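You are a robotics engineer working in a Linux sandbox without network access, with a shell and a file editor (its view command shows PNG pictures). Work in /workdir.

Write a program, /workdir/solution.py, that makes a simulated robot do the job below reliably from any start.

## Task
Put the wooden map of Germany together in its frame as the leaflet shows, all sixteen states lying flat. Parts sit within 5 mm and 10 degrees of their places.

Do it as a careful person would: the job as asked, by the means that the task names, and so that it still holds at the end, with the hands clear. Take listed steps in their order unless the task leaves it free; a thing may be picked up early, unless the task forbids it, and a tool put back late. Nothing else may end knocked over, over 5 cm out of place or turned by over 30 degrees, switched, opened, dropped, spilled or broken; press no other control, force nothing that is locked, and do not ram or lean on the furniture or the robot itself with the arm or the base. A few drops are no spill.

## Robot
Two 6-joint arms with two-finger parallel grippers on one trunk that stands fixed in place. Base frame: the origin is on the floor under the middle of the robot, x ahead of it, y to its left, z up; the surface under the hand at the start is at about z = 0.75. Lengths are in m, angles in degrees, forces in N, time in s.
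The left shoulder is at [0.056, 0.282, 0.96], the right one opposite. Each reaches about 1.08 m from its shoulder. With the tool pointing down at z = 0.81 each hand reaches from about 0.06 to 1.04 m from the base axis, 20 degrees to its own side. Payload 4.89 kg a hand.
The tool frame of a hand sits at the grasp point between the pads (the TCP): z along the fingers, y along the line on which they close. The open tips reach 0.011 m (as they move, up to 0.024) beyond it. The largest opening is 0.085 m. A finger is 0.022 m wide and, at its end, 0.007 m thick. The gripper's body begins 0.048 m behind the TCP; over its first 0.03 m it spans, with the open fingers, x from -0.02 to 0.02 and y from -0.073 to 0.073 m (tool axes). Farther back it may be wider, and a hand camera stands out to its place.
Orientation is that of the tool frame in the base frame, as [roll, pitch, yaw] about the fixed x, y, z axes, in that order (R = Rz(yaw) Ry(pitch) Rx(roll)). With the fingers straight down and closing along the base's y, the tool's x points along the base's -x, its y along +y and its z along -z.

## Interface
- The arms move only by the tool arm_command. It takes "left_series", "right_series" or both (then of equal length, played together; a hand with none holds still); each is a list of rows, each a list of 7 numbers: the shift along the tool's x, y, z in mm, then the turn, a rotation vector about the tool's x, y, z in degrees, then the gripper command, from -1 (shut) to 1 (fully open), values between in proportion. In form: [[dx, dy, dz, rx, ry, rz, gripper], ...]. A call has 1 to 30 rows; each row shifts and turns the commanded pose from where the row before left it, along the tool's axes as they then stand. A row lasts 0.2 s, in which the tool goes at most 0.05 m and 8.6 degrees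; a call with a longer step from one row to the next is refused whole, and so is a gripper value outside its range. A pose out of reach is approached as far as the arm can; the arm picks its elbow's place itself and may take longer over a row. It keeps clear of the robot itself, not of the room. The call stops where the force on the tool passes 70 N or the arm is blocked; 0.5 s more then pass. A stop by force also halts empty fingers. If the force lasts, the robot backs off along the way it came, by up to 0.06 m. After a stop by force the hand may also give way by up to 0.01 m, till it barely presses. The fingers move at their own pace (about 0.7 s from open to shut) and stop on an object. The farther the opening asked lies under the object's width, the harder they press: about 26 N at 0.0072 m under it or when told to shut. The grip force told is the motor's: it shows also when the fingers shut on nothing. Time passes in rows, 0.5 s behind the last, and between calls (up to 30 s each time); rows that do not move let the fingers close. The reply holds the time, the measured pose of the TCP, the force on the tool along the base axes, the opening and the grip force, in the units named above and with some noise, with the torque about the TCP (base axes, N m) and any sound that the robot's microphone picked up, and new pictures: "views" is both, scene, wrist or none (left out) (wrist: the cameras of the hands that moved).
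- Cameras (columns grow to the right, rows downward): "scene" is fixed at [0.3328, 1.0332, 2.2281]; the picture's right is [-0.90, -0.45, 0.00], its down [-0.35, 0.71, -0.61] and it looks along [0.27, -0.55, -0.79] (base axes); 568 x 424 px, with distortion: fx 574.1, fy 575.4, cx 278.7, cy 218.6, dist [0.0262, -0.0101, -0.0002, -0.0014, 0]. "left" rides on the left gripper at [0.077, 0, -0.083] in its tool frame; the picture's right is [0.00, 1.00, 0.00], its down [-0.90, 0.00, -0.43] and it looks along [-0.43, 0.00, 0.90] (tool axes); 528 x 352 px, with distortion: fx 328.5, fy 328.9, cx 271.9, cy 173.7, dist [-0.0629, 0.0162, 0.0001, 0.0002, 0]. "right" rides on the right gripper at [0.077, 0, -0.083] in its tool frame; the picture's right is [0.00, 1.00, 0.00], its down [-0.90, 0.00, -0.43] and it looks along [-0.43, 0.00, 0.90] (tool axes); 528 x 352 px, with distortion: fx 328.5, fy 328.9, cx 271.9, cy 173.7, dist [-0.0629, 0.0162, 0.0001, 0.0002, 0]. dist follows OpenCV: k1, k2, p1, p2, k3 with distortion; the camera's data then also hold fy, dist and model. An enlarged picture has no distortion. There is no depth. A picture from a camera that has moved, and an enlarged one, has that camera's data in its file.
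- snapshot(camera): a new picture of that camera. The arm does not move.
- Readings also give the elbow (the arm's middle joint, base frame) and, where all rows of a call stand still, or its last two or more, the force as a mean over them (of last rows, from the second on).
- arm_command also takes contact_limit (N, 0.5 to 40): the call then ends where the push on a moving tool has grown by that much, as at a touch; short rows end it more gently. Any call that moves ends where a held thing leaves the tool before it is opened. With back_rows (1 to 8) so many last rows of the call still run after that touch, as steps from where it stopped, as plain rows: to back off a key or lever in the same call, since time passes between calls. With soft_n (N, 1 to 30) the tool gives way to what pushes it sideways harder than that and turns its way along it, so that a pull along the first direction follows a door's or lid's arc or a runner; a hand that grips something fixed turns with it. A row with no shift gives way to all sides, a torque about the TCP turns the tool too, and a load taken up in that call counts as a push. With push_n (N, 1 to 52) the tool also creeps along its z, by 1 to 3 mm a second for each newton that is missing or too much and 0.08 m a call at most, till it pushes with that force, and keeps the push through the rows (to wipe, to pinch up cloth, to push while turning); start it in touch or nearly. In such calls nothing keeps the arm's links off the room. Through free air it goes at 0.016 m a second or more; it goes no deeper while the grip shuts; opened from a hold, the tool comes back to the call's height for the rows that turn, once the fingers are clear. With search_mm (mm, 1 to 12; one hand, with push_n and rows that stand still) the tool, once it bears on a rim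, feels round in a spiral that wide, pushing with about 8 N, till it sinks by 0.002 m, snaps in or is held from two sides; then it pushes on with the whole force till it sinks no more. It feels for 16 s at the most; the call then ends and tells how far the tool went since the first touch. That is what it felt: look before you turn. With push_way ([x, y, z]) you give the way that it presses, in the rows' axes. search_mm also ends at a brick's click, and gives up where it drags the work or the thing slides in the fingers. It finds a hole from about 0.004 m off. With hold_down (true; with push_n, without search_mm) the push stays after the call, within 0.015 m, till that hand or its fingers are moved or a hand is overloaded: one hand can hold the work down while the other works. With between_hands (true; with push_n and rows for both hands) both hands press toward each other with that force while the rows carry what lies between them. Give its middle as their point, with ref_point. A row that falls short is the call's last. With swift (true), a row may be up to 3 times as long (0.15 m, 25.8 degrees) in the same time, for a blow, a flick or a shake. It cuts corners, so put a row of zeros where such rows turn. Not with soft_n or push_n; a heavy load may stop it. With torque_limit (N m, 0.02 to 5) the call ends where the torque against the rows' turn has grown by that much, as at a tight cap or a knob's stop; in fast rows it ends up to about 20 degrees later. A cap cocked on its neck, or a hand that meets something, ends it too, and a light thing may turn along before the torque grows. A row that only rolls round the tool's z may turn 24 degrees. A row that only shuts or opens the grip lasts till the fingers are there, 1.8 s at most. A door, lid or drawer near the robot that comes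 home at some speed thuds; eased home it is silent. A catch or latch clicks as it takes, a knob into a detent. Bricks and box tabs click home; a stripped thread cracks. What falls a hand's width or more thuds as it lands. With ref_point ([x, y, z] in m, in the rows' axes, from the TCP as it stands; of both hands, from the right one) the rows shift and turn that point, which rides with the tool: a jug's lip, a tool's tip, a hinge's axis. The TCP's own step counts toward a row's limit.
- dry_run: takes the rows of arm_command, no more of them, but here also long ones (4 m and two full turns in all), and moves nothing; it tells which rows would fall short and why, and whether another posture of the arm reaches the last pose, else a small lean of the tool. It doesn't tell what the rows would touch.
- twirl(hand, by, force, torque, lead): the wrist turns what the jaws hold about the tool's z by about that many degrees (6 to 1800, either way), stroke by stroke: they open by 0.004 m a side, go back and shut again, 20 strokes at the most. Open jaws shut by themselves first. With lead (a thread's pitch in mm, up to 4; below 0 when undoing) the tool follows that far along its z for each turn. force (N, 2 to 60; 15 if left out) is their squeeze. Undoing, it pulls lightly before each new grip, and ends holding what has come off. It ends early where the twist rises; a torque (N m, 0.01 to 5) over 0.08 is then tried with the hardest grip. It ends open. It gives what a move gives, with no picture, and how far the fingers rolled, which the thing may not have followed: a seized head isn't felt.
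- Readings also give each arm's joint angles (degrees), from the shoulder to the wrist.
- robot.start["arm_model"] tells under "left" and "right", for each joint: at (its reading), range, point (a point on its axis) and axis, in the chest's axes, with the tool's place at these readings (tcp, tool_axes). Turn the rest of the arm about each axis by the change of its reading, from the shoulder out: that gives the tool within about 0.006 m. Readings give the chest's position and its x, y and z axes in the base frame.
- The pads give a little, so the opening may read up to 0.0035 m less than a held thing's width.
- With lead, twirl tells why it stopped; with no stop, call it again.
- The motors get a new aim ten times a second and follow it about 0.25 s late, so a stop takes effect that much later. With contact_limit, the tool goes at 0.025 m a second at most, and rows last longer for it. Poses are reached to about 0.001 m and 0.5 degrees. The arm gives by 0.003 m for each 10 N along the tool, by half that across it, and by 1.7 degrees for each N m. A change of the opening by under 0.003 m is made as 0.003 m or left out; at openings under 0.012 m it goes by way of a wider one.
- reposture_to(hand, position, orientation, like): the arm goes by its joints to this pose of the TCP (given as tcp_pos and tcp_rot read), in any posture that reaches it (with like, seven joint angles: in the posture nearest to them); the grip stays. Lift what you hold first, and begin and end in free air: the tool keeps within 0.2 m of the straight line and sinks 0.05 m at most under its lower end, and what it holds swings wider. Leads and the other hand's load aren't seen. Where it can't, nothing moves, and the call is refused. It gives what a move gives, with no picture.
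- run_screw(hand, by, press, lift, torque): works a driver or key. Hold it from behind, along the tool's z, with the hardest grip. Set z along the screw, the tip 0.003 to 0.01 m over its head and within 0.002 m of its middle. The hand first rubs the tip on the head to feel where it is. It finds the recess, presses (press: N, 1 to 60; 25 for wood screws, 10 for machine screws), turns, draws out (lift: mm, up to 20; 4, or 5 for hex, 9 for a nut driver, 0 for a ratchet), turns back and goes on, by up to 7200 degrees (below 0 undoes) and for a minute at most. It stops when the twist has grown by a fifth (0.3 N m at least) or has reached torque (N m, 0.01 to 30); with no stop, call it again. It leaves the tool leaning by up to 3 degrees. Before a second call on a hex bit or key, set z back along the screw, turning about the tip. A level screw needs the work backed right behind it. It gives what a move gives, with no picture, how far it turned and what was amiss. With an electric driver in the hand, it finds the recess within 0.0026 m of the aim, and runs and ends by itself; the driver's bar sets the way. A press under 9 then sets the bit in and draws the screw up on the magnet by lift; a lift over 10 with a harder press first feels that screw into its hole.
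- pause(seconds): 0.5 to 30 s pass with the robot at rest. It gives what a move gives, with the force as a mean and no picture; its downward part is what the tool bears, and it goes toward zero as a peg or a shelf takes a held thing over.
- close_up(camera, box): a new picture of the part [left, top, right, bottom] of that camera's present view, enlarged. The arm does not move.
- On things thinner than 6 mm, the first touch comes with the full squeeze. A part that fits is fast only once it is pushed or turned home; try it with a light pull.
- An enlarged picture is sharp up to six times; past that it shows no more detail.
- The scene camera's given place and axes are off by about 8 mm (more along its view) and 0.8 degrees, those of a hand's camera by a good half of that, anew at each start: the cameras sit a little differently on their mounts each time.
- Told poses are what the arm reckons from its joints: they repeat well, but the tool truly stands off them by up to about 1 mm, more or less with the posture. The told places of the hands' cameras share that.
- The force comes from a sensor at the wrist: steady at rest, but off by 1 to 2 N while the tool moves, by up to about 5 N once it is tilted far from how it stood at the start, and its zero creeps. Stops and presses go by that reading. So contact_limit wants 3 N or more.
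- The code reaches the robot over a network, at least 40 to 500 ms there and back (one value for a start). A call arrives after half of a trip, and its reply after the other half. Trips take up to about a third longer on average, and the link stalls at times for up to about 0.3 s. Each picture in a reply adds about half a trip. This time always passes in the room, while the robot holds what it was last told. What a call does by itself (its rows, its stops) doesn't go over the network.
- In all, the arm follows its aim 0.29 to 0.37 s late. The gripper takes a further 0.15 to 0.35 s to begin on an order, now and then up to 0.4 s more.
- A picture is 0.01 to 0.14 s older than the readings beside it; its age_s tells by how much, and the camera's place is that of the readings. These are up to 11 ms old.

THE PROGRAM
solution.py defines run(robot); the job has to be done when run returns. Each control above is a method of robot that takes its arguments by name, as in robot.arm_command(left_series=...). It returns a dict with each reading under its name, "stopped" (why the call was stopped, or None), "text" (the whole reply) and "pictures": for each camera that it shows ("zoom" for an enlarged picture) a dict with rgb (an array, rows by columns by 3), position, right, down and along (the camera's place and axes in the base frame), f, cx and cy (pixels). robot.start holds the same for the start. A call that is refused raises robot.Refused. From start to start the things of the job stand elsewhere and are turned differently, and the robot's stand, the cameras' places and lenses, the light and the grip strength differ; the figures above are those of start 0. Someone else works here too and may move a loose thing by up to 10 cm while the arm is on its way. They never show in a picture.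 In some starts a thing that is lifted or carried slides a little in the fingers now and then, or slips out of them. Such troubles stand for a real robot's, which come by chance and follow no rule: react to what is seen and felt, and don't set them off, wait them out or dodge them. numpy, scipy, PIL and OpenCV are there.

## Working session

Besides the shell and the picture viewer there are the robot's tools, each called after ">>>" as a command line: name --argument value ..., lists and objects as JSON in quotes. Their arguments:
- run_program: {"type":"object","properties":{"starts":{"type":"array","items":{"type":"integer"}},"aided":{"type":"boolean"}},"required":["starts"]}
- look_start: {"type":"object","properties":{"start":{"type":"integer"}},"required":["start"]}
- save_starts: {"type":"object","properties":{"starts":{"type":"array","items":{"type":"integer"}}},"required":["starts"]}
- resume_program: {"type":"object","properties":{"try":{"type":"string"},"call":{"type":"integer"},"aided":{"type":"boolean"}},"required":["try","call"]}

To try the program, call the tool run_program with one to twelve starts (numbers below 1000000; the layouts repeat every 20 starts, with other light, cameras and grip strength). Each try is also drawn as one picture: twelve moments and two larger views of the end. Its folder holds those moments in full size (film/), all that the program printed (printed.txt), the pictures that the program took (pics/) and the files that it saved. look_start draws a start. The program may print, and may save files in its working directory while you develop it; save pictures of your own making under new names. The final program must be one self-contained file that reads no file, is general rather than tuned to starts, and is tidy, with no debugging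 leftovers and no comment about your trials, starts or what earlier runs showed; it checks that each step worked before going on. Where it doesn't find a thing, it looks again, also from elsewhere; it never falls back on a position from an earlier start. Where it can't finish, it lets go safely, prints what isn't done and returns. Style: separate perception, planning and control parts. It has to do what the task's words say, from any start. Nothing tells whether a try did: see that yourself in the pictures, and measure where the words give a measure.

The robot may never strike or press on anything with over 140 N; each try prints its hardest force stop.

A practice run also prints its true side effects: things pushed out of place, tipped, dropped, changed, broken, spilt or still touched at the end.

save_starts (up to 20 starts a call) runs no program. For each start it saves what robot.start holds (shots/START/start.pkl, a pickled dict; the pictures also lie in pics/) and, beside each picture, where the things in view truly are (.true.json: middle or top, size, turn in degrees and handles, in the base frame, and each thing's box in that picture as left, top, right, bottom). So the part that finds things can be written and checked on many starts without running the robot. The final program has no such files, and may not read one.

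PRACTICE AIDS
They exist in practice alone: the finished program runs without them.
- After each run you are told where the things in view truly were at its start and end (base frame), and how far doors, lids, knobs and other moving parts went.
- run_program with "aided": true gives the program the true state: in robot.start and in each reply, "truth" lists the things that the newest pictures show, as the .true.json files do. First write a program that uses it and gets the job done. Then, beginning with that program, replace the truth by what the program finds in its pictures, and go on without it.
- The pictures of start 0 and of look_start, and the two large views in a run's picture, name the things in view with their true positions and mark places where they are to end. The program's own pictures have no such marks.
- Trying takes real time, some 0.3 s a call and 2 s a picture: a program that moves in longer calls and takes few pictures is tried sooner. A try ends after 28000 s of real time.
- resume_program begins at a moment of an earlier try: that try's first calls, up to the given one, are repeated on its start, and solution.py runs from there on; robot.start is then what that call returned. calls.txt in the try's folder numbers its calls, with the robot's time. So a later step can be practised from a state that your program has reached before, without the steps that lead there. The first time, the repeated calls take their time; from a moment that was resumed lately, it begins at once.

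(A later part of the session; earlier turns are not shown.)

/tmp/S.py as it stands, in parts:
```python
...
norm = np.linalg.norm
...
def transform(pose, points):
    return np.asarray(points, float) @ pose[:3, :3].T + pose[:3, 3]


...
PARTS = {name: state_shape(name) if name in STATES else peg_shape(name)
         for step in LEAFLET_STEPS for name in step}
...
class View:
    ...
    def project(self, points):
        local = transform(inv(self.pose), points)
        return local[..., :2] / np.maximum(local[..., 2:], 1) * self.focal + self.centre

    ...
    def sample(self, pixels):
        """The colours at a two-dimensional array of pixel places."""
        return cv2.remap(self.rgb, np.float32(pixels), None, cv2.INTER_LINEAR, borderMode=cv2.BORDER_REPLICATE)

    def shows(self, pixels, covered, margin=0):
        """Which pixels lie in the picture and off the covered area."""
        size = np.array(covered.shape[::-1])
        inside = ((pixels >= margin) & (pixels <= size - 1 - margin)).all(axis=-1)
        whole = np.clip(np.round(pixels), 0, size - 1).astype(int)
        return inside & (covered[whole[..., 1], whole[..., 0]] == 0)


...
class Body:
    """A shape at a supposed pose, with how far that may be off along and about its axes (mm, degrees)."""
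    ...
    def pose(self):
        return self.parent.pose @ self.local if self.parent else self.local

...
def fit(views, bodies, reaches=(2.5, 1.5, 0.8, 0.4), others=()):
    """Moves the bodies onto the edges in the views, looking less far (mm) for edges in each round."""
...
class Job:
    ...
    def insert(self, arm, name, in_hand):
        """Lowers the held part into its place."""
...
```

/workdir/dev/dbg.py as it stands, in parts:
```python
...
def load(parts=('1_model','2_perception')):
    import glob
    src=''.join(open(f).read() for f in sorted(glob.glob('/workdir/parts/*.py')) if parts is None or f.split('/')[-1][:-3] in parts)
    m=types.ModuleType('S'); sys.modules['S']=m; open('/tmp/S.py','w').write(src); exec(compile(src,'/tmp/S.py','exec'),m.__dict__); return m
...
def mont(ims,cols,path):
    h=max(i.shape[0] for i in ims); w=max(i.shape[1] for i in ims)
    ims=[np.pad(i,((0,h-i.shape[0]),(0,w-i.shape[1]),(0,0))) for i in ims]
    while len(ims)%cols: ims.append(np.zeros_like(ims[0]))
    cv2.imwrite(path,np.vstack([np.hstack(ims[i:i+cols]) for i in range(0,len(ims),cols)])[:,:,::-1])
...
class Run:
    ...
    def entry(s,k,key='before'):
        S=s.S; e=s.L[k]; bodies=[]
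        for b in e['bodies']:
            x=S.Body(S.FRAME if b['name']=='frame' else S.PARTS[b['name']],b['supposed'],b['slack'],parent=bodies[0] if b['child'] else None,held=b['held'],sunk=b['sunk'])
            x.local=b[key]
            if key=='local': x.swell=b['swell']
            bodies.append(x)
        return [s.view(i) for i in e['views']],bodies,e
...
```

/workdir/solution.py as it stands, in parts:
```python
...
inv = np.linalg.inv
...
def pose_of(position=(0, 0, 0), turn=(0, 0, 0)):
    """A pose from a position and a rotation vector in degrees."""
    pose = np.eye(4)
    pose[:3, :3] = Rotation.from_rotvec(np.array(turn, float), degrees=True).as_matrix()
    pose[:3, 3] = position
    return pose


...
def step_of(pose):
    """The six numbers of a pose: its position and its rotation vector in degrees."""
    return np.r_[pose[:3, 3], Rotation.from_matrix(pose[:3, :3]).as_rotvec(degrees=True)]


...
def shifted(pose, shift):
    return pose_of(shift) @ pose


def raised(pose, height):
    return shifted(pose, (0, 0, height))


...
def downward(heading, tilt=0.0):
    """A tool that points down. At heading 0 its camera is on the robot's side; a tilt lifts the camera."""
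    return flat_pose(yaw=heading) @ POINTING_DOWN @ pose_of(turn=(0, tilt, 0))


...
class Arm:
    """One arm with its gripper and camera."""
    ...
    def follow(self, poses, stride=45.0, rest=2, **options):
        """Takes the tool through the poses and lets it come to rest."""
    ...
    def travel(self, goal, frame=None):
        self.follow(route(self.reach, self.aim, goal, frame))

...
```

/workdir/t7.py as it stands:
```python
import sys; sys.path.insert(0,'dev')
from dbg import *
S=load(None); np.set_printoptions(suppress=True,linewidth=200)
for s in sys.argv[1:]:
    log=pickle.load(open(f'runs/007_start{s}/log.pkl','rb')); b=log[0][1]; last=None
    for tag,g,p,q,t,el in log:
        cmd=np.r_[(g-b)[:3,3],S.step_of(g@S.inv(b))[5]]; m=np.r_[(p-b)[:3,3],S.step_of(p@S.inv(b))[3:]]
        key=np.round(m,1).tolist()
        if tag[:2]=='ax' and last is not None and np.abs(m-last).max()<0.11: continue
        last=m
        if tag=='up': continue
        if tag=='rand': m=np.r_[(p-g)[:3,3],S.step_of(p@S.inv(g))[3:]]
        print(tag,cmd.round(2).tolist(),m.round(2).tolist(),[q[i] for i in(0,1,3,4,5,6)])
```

```bash
cd /workdir && python3 t7.py 5 | head -16; cat parts/*.py > solution.py && cat >> solution.py <<'EOF'


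def run(robot):
    arm = Arm(robot, "left")
    out = open("dev.txt", "w")
    T = [0]
    read = arm.read
    def rd(reply):
        read(reply); arm.reply = reply
    arm.read = rd
    def show(tag, g):
        t = arm.reply["time"]
        print(tag, "cmd", np.round(np.r_[(g - base)[:3, 3], step_of(g @ inv(base))[3:]], 2).tolist(), "err", np.round(np.r_[(arm.pose - g)[:3, 3], step_of(arm.pose @ inv(g))[3:]], 2).tolist(), "dt", round(t - T[0], 1), file=out, flush=True); T[0] = t
    base = shifted(downward(25), (700, 120, 860))
    arm.travel(base); show("base", base)
    rng = np.random.default_rng(0)
    for i in range(7):
        g = shifted(base @ pose_of(turn=(0, 0, rng.uniform(-1, 1))), rng.uniform(-1, 1, 3))
        try:
            r = robot.reposture_to(hand="left", position=(g[:3, 3] / 1000).tolist(), orientation=Rotation.from_matrix(g[:3, :3]).as_euler("xyz", degrees=True).tolist())
            arm.read(r); arm.aim = g; show("repost", g)
            if i == 0: print(r["text"], file=out)
        except robot.Refused as e:
            print("refused", e, file=out); continue
        arm.follow([g], rest=1); show("  still", g)
        arm.follow([raised(g, -8)], rest=1); show("  down", raised(g, -8))
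    for name, k in (("limit", dict(contact_limit=10)), ("soft", dict(soft_n=10)), ("swift", dict(swift=True)), ("ref", dict(ref_point=[0, 0, 0.03]))):
        arm.follow([base])
        for i in range(1, 7):
            g = shifted(base, (0.25 * i, 0, 0)); arm.follow([g], rest=1, **k); show(name, g)
    arm.follow([base])
    for i in range(1, 9):
        g = base @ pose_of(turn=(0.2 * i, 0, 0)); arm.follow([g], rest=1); show("roll", g)
    for i in range(8):
        arm.follow([shifted(base @ pose_of(turn=(0, rng.uniform(-8, 8), rng.uniform(-15, 15))), rng.uniform(-30, 30, 3))], rest=0)
        arm.follow([base], rest=1); show("back", base)
EOF
```

```text
base [0.0, 0.0, 0.0, 0.0] [0.1, 0.6, -0.2, -0.04, 0.09, 0.0] [14.1, 37.0, 83.3, 120.2, 90.0, 39.1]
ax0 [0.6, 0.0, 0.0, 0.0] [0.4, -0.3, -0.1, -0.04, 0.09, 0.0] [14.2, 37.1, 83.1, 120.1, 90.0, 39.2]
ax0 [0.15, 0.0, 0.0, 0.0] [-0.1, 0.5, 0.0, -0.04, 0.09, 0.0] [14.1, 37.0, 83.3, 120.2, 90.0, 39.1]
ax1 [0.0, 1.35, 0.0, 0.0] [0.2, 2.0, 0.1, -0.04, 0.09, 0.0] [14.0, 36.9, 83.4, 120.2, 89.9, 39.0]
ax1 [0.0, 1.05, 0.0, 0.0] [0.1, 0.6, 0.0, -0.04, 0.09, 0.0] [14.1, 37.0, 83.3, 120.1, 90.0, 39.1]
ax2 [0.0, 0.0, 1.2, 0.0] [0.1, 0.7, 1.1, -0.04, 0.09, 0.0] [14.1, 36.9, 83.2, 120.0, 90.0, 39.1]
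ax2 [0.0, 0.0, 0.75, 0.0] [0.0, 0.7, 0.2, -0.04, 0.09, 0.0] [14.1, 37.0, 83.3, 120.1, 90.0, 39.1]
ax5 [0.0, 0.0, 0.0, 0.4] [0.0, 0.7, 0.3, -0.04, 0.09, 0.5] [14.1, 37.0, 83.3, 120.1, 90.0, 39.6]
ax5 [0.0, 0.0, 0.0, 0.88] [0.0, 0.7, 0.3, -0.04, 0.09, 1.0] [14.1, 37.0, 83.3, 120.1, 89.9, 40.1]
ax5 [0.0, 0.0, 0.0, 0.64] [0.1, 0.7, 0.3, -0.04, 0.09, 0.5] [14.1, 37.0, 83.3, 120.1, 89.9, 39.6]
ax5 [0.0, 0.0, 0.0, 0.16] [0.1, 0.8, 0.4, -0.04, 0.09, 0.0] [14.1, 37.0, 83.3, 120.1, 89.9, 39.1]
rand [-1.38, -2.75, -2.9, -0.55] [-0.12, -0.15, 0.0, -0.04, 0.09, 0.05] [14.4, 37.2, 83.4, 120.5, 89.9, 38.9]
rand [2.48, 0.64, 1.38, -1.25] [0.12, 0.56, -0.28, -0.04, 0.09, 0.15] [14.0, 37.1, 82.9, 119.9, 90.0, 37.9]
rand [2.61, 1.9, -2.98, -0.17] [-0.61, 0.0, 0.08, -0.04, 0.09, 0.07] [14.0, 37.3, 83.2, 120.4, 89.9, 38.8]
rand [-2.8, 1.38, -1.95, -1.43] [-0.3, -0.18, -0.35, -0.09, -0.04, -0.17] [14.1, 36.7, 84.2, 120.9, 89.9, 37.5]
rand [0.25, -1.2, -0.46, -1.45] [-0.65, 0.4, -0.14, -0.09, -0.04, -0.15] [14.2, 37.0, 83.4, 120.4, 89.9, 37.6]
```

>>> run_program --starts '[5]' --aided true

```text
start 5: the program ran to its end; ended at 80 s after 75 calls; force stops 0; side effects: none; picture: runs/008_start5/film.png
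truly, at the start (base frame, m): map frame middle [0.702, 0.05, 0.757], turned -86.0 degrees; bavaria piece middle [0.622, 0.306, 0.766], turned -23.0 degrees; lower saxony piece middle [0.622, -0.175, 0.766], turned 165.0 degrees; north rhine-westphalia piece middle [0.826, -0.332, 0.766], turned -88.0 degrees; baden-wuerttemberg piece middle [0.839, 0.291, 0.766], turned -160.0 degrees; brandenburg piece middle [0.62, 0.448, 0.766], turned -155.0 degrees; mecklenburg piece middle [0.604, -0.329, 0.766], turned -95.0 degrees; saxony-anhalt piece middle [0.966, -0.173, 0.762], turned 174.0 degrees; hesse piece middle [0.842, 0.531, 0.762], turned -18.0 degrees; rhineland-palatinate piece middle [0.722, 0.449, 0.766], turned -33.0 degrees; saxony piece middle [0.665, -0.337, 0.766], turned -99.0 degrees; thuringia piece middle [0.782, -0.248, 0.766], turned -105.0 degrees; schleswig-holstein piece middle [0.795, 0.373, 0.766], turned -114.0 degrees; saarland piece middle [0.732, 0.342, 0.766], turned -73.0 degrees; hamburg peg middle [0.725, -0.276, 0.766], turned -9.0 degrees; bremen peg middle [0.675, -0.263, 0.766], turned 3.0 degrees
truly, at the end (base frame, m): map frame middle [0.702, 0.05, 0.757], turned -86.0 degrees; bavaria piece middle [0.622, 0.306, 0.766], turned -23.0 degrees; lower saxony piece middle [0.622, -0.175, 0.766], turned 165.0 degrees; north rhine-westphalia piece middle [0.826, -0.332, 0.766], turned -88.0 degrees; baden-wuerttemberg piece middle [0.839, 0.291, 0.766], turned -160.0 degrees; brandenburg piece middle [0.62, 0.448, 0.766], turned -155.0 degrees; mecklenburg piece middle [0.604, -0.329, 0.766], turned -95.0 degrees; saxony-anhalt piece middle [0.966, -0.173, 0.762], turned 174.0 degrees; hesse piece middle [0.842, 0.531,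 0.762], turned -18.0 degrees; rhineland-palatinate piece middle [0.722, 0.449, 0.766], turned -33.0 degrees; saxony piece middle [0.665, -0.337, 0.766], turned -99.0 degrees; thuringia piece middle [0.782, -0.248, 0.766], turned -105.0 degrees; schleswig-holstein piece middle [0.795, 0.373, 0.766], turned -114.0 degrees; saarland piece middle [0.732, 0.342, 0.766], turned -73.0 degrees; hamburg peg middle [0.725, -0.276, 0.766], turned -9.0 degrees; bremen peg middle [0.675, -0.263, 0.766], turned 3.0 degrees
```

```bash
cd /workdir && cat runs/008_start5/dev.txt | cut -c1-200
```

```text
base cmd [0.0, 0.0, 0.0, 0.0, -0.0, 0.0] err [0.3, 0.0, -0.4, 0.14, 0.17, -0.2] dt 3.0
repost cmd [-0.46, -0.92, -0.97, 0.0, 0.0, -0.27] err [-0.34, 0.52, -0.33, 0.14, 0.17, 0.07] dt 0.9
time: 3.9
left_tcp_pos: [0.6992, 0.1196, 0.8587]
left_tcp_rot: [179.8, -0.1, -155.2]
left_force: [0.7, 0.1, 0.1]
left_ft_torque: [0.0, 0.12, -0.01]
left_opening: 0.0853
left_grasp_force: 0.1
left_joint angles: [14.3, 37.1, 0.0, 83.3, 120.2, 90.1, 39.1]
left_elbow: [0.307, 0.3501, 1.2991]
right_tcp_pos: [0.6949, -0.3781, 0.9897]
right_tcp_rot: [-179.9, 0.0, -179.9]
right_force: [0.1, -0.2, 0.1]
right_ft_torque: [0.03, 0.01, 0.0]
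right_opening: 0.0853
right_grasp_force: 0.1
right_joint angles: [-8.4, 20.8, 0.0, 87.9, 108.8, 90.1, -8.4]
right_elbow: [0.21, -0.435, 1.357]
chest position: [0.0, 0.0001, 0.9599]
chest axes: [[1.0, 0.0, 0.0], [0.0, 1.0, 0.0], [0.0, 0.0, 1.0]]
  still cmd [-0.46, -0.92, -0.97, 0.0, 0.0, -0.27] err [-0.34, 0.52, -0.23, 0.14, 0.17, 0.07] dt 1.0
  down cmd [-0.46, -0.92, -8.97, 0.0, 0.0, -0.27] err [-0.04, 0.12, -0.03, 0.14, 0.17, 0.07] dt 1.1
repost cmd [0.83, 0.21, 0.46, 0.0, 0.0, -0.63] err [-0.23, -0.01, -0.36, 0.14, 0.17, -0.07] dt 0.8
  still cmd [0.83, 0.21, 0.46, 0.0, 0.0, -0.63] err [-0.23, -0.11, -0.06, 0.14, 0.17, -0.07] dt 1.1
  down cmd [0.83, 0.21, -7.54, 0.0, 0.0, -0.63] err [-0.23, -0.41, 0.34, 0.14, 0.17, -0.07] dt 1.0
repost cmd [0.87, 0.63, -0.99, 0.0, 0.0, -0.09] err [0.43, -0.03, 0.29, 0.14, 0.17, -0.11] dt 0.9
  still cmd [0.87, 0.63, -0.99, 0.0, 0.0, -0.09] err [0.43, -0.03, 0.09, 0.14, 0.17, -0.11] dt 1.0
  down cmd [0.87, 0.63, -8.99, 0.0, 0.0, -0.09] err [0.33, -0.03, 0.39, 0.14, 0.17, -0.11] dt 1.1
repost cmd [-0.93, 0.46, -0.65, 0.0, 0.0, -0.71] err [0.13, -0.26, -0.05, 0.14, 0.17, 0.01] dt 0.8
  still cmd [-0.93, 0.46, -0.65, 0.0, 0.0, -0.71] err [0.03, -0.26, -0.25, 0.14, 0.17, 0.01] dt 1.1
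  down cmd [-0.93, 0.46, -8.65, 0.0, 0.0, -0.71] err [-0.37, -0.16, -0.05, 0.14, 0.17, 0.01] dt 1.0
repost cmd [0.08, -0.4, -0.15, 0.0, 0.0, -0.73] err [0.12, 0.3, 0.05, 0.14, 0.17, 0.03] dt 0.9
  still cmd [0.08, -0.4, -0.15, 0.0, 0.0, -0.73] err [0.02, 0.3, -0.25, 0.14, 0.17, 0.03] dt 1.1
  down cmd [0.08, -0.4, -8.15, 0.0, 0.0, -0.73] err [-0.08, 0.3, 0.35, 0.14, 0.17, 0.03] dt 1.0
repost cmd [-0.75, 0.34, 0.29, -0.0, -0.0, 0.94] err [0.25, 0.26, -0.29, 0.14, 0.18, -0.04] dt 0.9
  still cmd [-0.75, 0.34, 0.29, -0.0, -0.0, 0.94] err [0.05, -0.14, -0.29, 0.14, 0.18, -0.14] dt 1.0
  down cmd [-0.75, 0.34, -7.71, -0.0, -0.0, 0.94] err [-0.05, -0.14, 0.01, 0.14, 0.18, -0.14] dt 1.1
repost cmd [-0.23, 0.99, 0.96, 0.0, 0.0, -0.23] err [0.43, -0.09, 0.04, 0.14, 0.17, 0.03] dt 0.8
  still cmd [-0.23, 0.99, 0.96, 0.0, 0.0, -0.23] err [0.23, -0.09, -0.06, 0.14, 0.17, 0.03] dt 1.1
  down cmd [-0.23, 0.99, -7.04, 0.0, 0.0, -0.23] err [0.03, -0.29, -0.06, 0.1, 0.27, 0.03] dt 1.0
limit cmd [0.25, 0.0, 0.0, 0.0, -0.0, 0.0] err [0.35, -0.2, -0.1, 0.14, 0.17, -0.2] dt 2.3
limit cmd [0.5, 0.0, 0.0, 0.0, -0.0, 0.0] err [0.2, -0.2, -0.1, 0.14, 0.17, -0.2] dt 1.1
limit cmd [0.75, 0.0, 0.0, 0.0, -0.0, 0.0] err [-0.15, -0.2, -0.1, 0.14, 0.17, -0.2] dt 1.0
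limit cmd [1.0, 0.0, 0.0, 0.0, -0.0, 0.0] err [-0.4, -0.2, -0.1, 0.14, 0.17, -0.2] dt 1.1
limit cmd [1.25, 0.0, 0.0, 0.0, -0.0, 0.0] err [-0.55, -0.2, -0.1, 0.14, 0.17, -0.2] dt 1.0
limit cmd [1.5, 0.0, 0.0, 0.0, -0.0, 0.0] err [-0.2, 0.6, 0.0, 0.14, 0.17, -0.2] dt 1.0
soft cmd [0.25, 0.0, 0.0, 0.0, -0.0, 0.0] err [-0.55, -0.4, 0.0, 0.14, 0.17, -0.2] dt 2.3
soft cmd [0.5, 0.0, 0.0, 0.0, -0.0, 0.0] err [0.2, 0.1, 0.0, 0.14, 0.17, -0.2] dt 1.1
soft cmd [0.75, 0.0, 0.0, 0.0, -0.0, 0.0] err [-0.05, 0.0, 0.0, 0.14, 0.17, -0.2] dt 1.0
soft cmd [1.0, 0.0, 0.0, 0.0, -0.0, 0.0] err [-0.3, 0.0, 0.0, 0.14, 0.17, -0.2] dt 1.1
soft cmd [1.25, 0.0, 0.0, 0.0, -0.0, 0.0] err [-0.55, 0.0, 0.0, 0.14, 0.17, -0.2] dt 1.0
soft cmd [1.5, 0.0, 0.0, 0.0, -0.0, 0.0] err [-0.8, 0.0, 0.0, 0.14, 0.17, -0.2] dt 1.1
swift cmd [0.25, 0.0, 0.0, 0.0, -0.0, 0.0] err [-0.45, -0.4, 0.0, 0.14, 0.17, -0.2] dt 2.3
swift cmd [0.5, 0.0, 0.0, 0.0, -0.0, 0.0] err [-0.7, -0.4, 0.0, 0.14, 0.17, -0.2] dt 1.0
swift cmd [0.75, 0.0, 0.0, 0.0, -0.0, 0.0] err [-0.95, -0.4, 0.0, 0.14, 0.17, -0.2] dt 1.1
swift cmd [1.0, 0.0, 0.0, 0.0, -0.0, 0.0] err [-0.3, 0.1, -0.1, 0.14, 0.17, -0.2] dt 1.0
swift cmd [1.25, 0.0, 0.0, 0.0, -0.0, 0.0] err [-0.55, 0.1, 0.0, 0.14, 0.17, -0.2] dt 1.0
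swift cmd [1.5, 0.0, 0.0, 0.0, -0.0, 0.0] err [-0.8, 0.1, 0.0, 0.14, 0.17, -0.2] dt 1.1
ref cmd [0.25, 0.0, 0.0, 0.0, -0.0, 0.0] err [-0.35, -0.4, 0.1, 0.14, 0.17, -0.2] dt 2.3
ref cmd [0.5, 0.0, 0.0, 0.0, -0.0, 0.0] err [-0.6, -0.4, 0.1, 0.14, 0.17, -0.2] dt 1.0
ref cmd [0.75, 0.0, 0.0, 0.0, -0.0, 0.0] err [-0.85, -0.4, 0.1, 0.14, 0.17, -0.2] dt 1.1
ref cmd [1.0, 0.0, 0.0, 0.0, -0.0, 0.0] err [-0.2, -0.1, 0.1, 0.14, 0.17, -0.2] dt 1.0
ref cmd [1.25, 0.0, 0.0, 0.0, -0.0, 0.0] err [-0.45, -0.1, 0.1, 0.14, 0.17, -0.2] dt 1.1
ref cmd [1.5, 0.0, 0.0, 0.0, -0.0, 0.0] err [-0.7, -0.1, 0.1, 0.14, 0.17, -0.2] dt 1.0
roll cmd [0.0, 0.0, 0.0, -0.18, -0.08, 0.0] err [0.0, -0.5, 0.3, -0.13, 0.05, -0.2] dt 2.3
roll cmd [0.0, 0.0, 0.0, -0.36, -0.17, 0.0] err [0.0, -0.5, 0.3, 0.05, 0.13, -0.2] dt 1.0
roll cmd [0.0, 0.0, 0.0, -0.54, -0.25, 0.0] err [0.0, -0.5, 0.3, 0.23, 0.22, -0.2] dt 1.1
roll cmd [0.0, 0.0, 0.0, -0.73, -0.34, 0.0] err [-0.1, -0.4, 0.3, -0.0, 0.0, -0.2] dt 1.0
roll cmd [0.0, 0.0, 0.0, -0.91, -0.42, 0.0] err [-0.1, -0.4, 0.4, 0.18, 0.08, -0.2] dt 1.1
roll cmd [0.0, 0.0, 0.0, -1.09, -0.51, 0.0] err [-0.1, -0.3, 0.3, -0.05, -0.13, -0.2] dt 1.0
roll cmd [0.0, 0.0, 0.0, -1.27, -0.59, 0.0] err [-0.2, -0.3, 0.3, 0.13, -0.05, -0.2] dt 1.1
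roll cmd [0.0, 0.0, 0.0, -1.45, -0.68, 0.0] err [-0.2, -0.3, 0.4, 0.31, 0.04, -0.2] dt 1.0
back cmd [0.0, 0.0, 0.0, 0.0, -0.0, 0.0] err [-1.3, -0.3, -0.1, -0.13, 0.05, -0.1] dt 1.9
back cmd [0.0, 0.0, 0.0, 0.0, -0.0, 0.0] err [-0.9, -0.2, -0.1, -0.22, 0.01, -0.2] dt 1.9
back cmd [0.0, 0.0, 0.0, 0.0, -0.0, 0.0] err [-1.5, -0.1, 0.5, 0.04, -0.09, 0.1] dt 1.9
back cmd [0.0, 0.0, 0.0, 0.0, -0.0, 0.0] err [-0.3, 0.0, 0.4, -0.09, -0.04, -0.1] dt 1.9
back cmd [0.0, 0.0, 0.0, 0.0, -0.0, 0.0] err [-0.6, -0.5, 0.5, -0.04, 0.09, 0.0] dt 2.3
back cmd [0.0, 0.0, 0.0, 0.0, -0.0, 0.0] err [-0.8, -0.5, -0.1, -0.0, 0.0, 0.2] dt 2.3
back cmd [0.0, 0.0, 0.0, 0.0, -0.0, 0.0] err [-0.4, -0.1, 0.0, 0.18, -0.14, -0.1] dt 2.3
back cmd [0.0, 0.0, 0.0, 0.0, -0.0, 0.0] err [-0.7, 0.0, 0.2, -0.04, 0.09, 0.2] dt 1.9
```

```bash
cd /workdir && cat > t8.py <<'EOF'
import sys; sys.path.insert(0,'dev')
from dbg import *
import copy
from scipy.optimize import least_squares
S=load(None); R=Run(S,'006'); np.set_printoptions(suppress=True,linewidth=200,precision=2)
# plate pose from the brink alone; then scan for wall depth and the knob's silhouette
def only(shape,keep):
    s=copy.copy(shape)
    for a in('points','outward','kind','wall'): setattr(s,a,getattr(shape,a)[keep])
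    return s
depths=np.arange(4,9.01,0.1); tot=np.zeros(len(depths)); K=[]
for k,e in enumerate(R.L):
    b=e['bodies'][-1]
    if e['ctx'] not in('examine','check') or S.PARTS[b['name']].is_small or b['support']<0.75: continue
    vs,bs,_=R.entry(k,'local'); v=vs[0]; sh=S.PARTS[b['name']]
    body=S.Body(only(sh,sh.kind==S.BRINK),b['pose'],(3,3,3,.2,.2,3)); S.fit([v],[body],(1,.6,.4))
    if e['ctx']=='examine':
        P=body.shape.points; N=body.shape.outward; eye=S.transform(S.inv(body.pose),v.pose[:3,3])
        d=eye-P; tan=(d*N).sum(1)/d[:,2]; ok=(tan>0.3)&v.shows(v.project(S.transform(body.pose,P)),v.fingers,12)
        prof=np.stack([v.sample(v.project(S.transform(body.pose,P[ok]-[0,0,z]))[None])[0] for z in depths],1).mean(0) if ok.sum()>5 else None
        if prof is not None:
            g=np.linalg.norm(np.gradient(np.log(prof+10),axis=0),axis=1); print(b['name'][:10],'wall',depths[g.argmax()].round(1),ok.sum(),'z top',(body.pose[2,3]+6).round(2),'swell',round(body.swell,2))
    # knob silhouette
    eye=S.transform(S.inv(body.pose),v.pose[:3,3]); a0=np.arctan2(-eye[1],-eye[0]); out=[]
    for da in(-90,-45,0,45,90):
        a=a0+np.radians(da)+np.radians(np.linspace(-8,8,5)); rs=np.arange(3,8,0.05)
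        pts=np.stack([np.cos(a)[:,None]*rs,np.sin(a)[:,None]*rs,np.full((5,len(rs)),23.0)],-1)
        px=v.project(S.transform(body.pose,pts)); prof=S.ndimage.gaussian_filter1d(v.sample(px).mean(0),2,axis=0)
        out.append(rs[np.linalg.norm(np.gradient(prof,axis=0),axis=1).argmax()])
    print('     ',e['ctx'],b['name'][:10],'tan',round(np.hypot(*eye[:2])/(eye[2]-23),2),np.array(out))
EOF
python3 t8.py; grep -o '"name": "[a-z]* peg"[^}]*' shots/0/pics/000_right.true.json | head -2
python3 - <<'EOF'
import pickle
log=pickle.load(open('/workdir/runs/004_start3/log.pkl','rb')); print([(i,l[0]) for i,l in enumerate(log)])
EOF
```

```text
      examine North Rhin tan 0.51 [4.85 5.5  5.3  5.6  5.9 ]
      check North Rhin tan 0.5 [6.05 5.8  5.8  5.7  5.85]
Saxony-Anh wall 6.0 34 z top 760.9 swell 0.24
      examine Saxony-Anh tan 0.52 [5.7  5.45 5.4  5.55 5.9 ]
      check Saxony-Anh tan 0.5 [5.65 5.7  5.65 5.5  5.8 ]
Brandenbur wall 6.2 54 z top 760.52 swell 0.22
      examine Brandenbur tan 0.57 [6.55 5.5  4.95 4.9  5.3 ]
      check Brandenbur tan 0.56 [5.9  5.65 5.25 5.25 5.4 ]
Lower Saxo wall 6.4 38 z top 761.09 swell 0.14
      examine Lower Saxo tan 0.56 [6.4  5.7  4.7  5.15 5.5 ]
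      check Lower Saxo tan 0.56 [6.35 5.55 5.45 5.45 5.4 ]
Mecklenbur wall 6.4 26 z top 760.61 swell 0.19
      examine Mecklenbur tan 0.51 [5.8  5.45 5.4  5.45 5.85]
      check Mecklenbur tan 0.51 [4.3 4.7 5.1 5.5 6.1]
      examine Schleswig- tan 0.59 [6.   5.5  5.2  5.25 5.65]
      check Schleswig- tan 0.57 [6.1  5.6  5.05 4.95 5.3 ]
Bavaria wall 6.7 21 z top 760.67 swell 0.14
      examine Bavaria tan 0.58 [5.55 5.2  5.05 4.95 5.65]
Bavaria wall 6.0 21 z top 760.84 swell 0.12
      examine Bavaria tan 0.58 [5.9  5.   4.85 5.   5.5 ]
      check Bavaria tan 0.59 [5.7  5.1  4.75 5.1  5.55]
Baden-Wuer wall 6.5 11 z top 761.35 swell 0.06
      examine Baden-Wuer tan 0.56 [6.05 5.45 5.05 4.2  5.3 ]
      check Baden-Wuer tan 0.56 [5.85 5.55 4.75 5.6  5.6 ]
Rhineland- wall 6.2 28 z top 760.61 swell 0.16
      examine Rhineland- tan 0.56 [5.9  5.4  5.1  5.2  5.65]
      check Rhineland- tan 0.57 [5.95 5.4  5.25 5.25 5.6 ]
      examine Hesse tan 0.56 [5.9  5.25 5.05 5.   5.55]
      check Hesse tan 0.57 [5.35 5.25 4.8  4.5  5.05]
      examine Thuringia tan 0.51 [5.55 5.15 5.1  5.35 6.05]
      check Thuringia tan 0.54 [5.6  5.25 5.1  5.1  5.2 ]
Saxony wall 6.0 49 z top 760.92 swell 0.22
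      examine Saxony tan 0.51 [6.15 5.6  5.45 5.45 5.75]
      check Saxony tan 0.53 [5.95 5.75 5.4  5.4  5.35]
"name": "hamburg peg", "centre": [0.903, -0.254, 0.766], "size": [0.018, 0.018, 0.024], "yaw": -149.0, "tilt": 0, "foot_top_z": [0.754, 0.778], "box": [262, 287, 274, 304]
"name": "bremen peg", "centre": [0.784, -0.308, 0.766], "size": [0.018, 0.018, 0.024], "yaw": 88.0, "tilt": 0, "foot_top_z": [0.754, 0.778], "box": [222, 223, 235, 242]
[(0, 'frame0'), (1, 'frame0'), (2, 'frame0'), (3, 'frame0'), (4, 'frame0'), (5, 'frame0'), (6, 'frame0'), (7, 'frame0'), (8, 'frame0'), (9, 'frame0'), (10, 'frame0'), (11, 'frame0'), (12, 'frame0'), (13, 'frame1'), (14, 'frame1'), (15, 'frame1'), (16, 'frame1'), (17, 'frame1'), (18, 'frame1'), (19, 'frame1'), (20, 'frame1'), (21, 'frame1'), (22, 'frame1'), (23, 'frame1'), (24, 'frame1'), (25, 'frame1'), (26, 'bavaria piece'), (27, 'bavaria piece'), (28, 'bavaria piece'), (29, 'bavaria piece'), (30, 'bavaria piece'), (31, 'baden-wuerttemberg piece'), (32, 'baden-wuerttemberg piece'), (33, 'baden-wuerttemberg piece'), (34, 'baden-wuerttemberg piece'), (35, 'baden-wuerttemberg piece'), (36, 'brandenburg piece'), (37, 'brandenburg piece'), (38, 'brandenburg piece'), (39, 'brandenburg piece'), (40, 'brandenburg piece'), (41, 'brandenburg piece side'), (42, 'hesse piece'), (43, 'hesse piece'), (44, 'hesse piece'), (45, 'hesse piece'), (46, 'hesse piece'), (47, 'rhineland-palatinate piece'), (48, 'rhineland-palatinate piece'), (49, 'rhineland-palatinate piece'), (50, 'rhineland-palatinate piece'), (51, 'rhineland-palatinate piece'), (52, 'schleswig-holstein piece'), (53, 'schleswig-holstein piece'), (54, 'schleswig-holstein piece'), (55, 'schleswig-holstein piece'), (56, 'schleswig-holstein piece'), (57, 'saarland piece'), (58, 'saarland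 piece side'), (59, 'berlin peg'), (60, 'berlin peg side'), (61, 'lower saxony piece'), (62, 'lower saxony piece'), (63, 'lower saxony piece'), (64, 'lower saxony piece'), (65, 'lower saxony piece'), (66, 'north rhine-westphalia piece'), (67, 'north rhine-westphalia piece'), (68, 'north rhine-westphalia piece'), (69, 'north rhine-westphalia piece'), (70, 'north rhine-westphalia piece'), (71, 'mecklenburg piece'), (72, 'mecklenburg piece'), (73, 'mecklenburg piece'), (74, 'mecklenburg piece'), (75, 'mecklenburg piece'), (76, 'saxony-anhalt piece'), (77, 'saxony-anhalt piece'), (78, 'saxony-anhalt piece'), (79, 'saxony-anhalt piece'), (80, 'saxony-anhalt piece'), (81, 'saxony piece'), (82, 'saxony piece'), (83, 'saxony piece'), (84, 'saxony piece'), (85, 'saxony piece'), (86, 'thuringia piece'), (87, 'thuringia piece'), (88, 'thuringia piece'), (89, 'thuringia piece'), (90, 'thuringia piece'), (91, 'thuringia piece side'), (92, 'hamburg peg'), (93, 'hamburg peg side'), (94, 'bremen peg'), (95, 'bremen peg side')]
```

```bash
cd /workdir && python3 - <<'EOF'
import sys; sys.path.insert(0,'dev')
from dbg import *
log=pickle.load(open('/workdir/runs/004_start3/log.pkl','rb'))
ims=[]
for i in (41,58,91,60):
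    p=log[i][2]; im=(255*(p['rgb']/255.)**0.7).astype('u1'); print(p['position'],p['along'],p['f'])
    ims.append(cv2.resize(im,None,fx=2,fy=2,interpolation=cv2.INTER_CUBIC))
mont(ims,2,'v/a.png')
EOF
```

```text
[0.3554 0.4438 0.8811] [ 0.8716  0.0053 -0.4903] 1441.9
[0.4577 0.341  0.8686] [ 0.9106 -0.0057 -0.4131] 1441.9
[ 0.5056 -0.2464  0.8696] [ 0.9101 -0.0046 -0.4143] 1441.9
[0.4566 0.2889 0.8695] [ 0.9096 -0.0012 -0.4154] 1441.9
```

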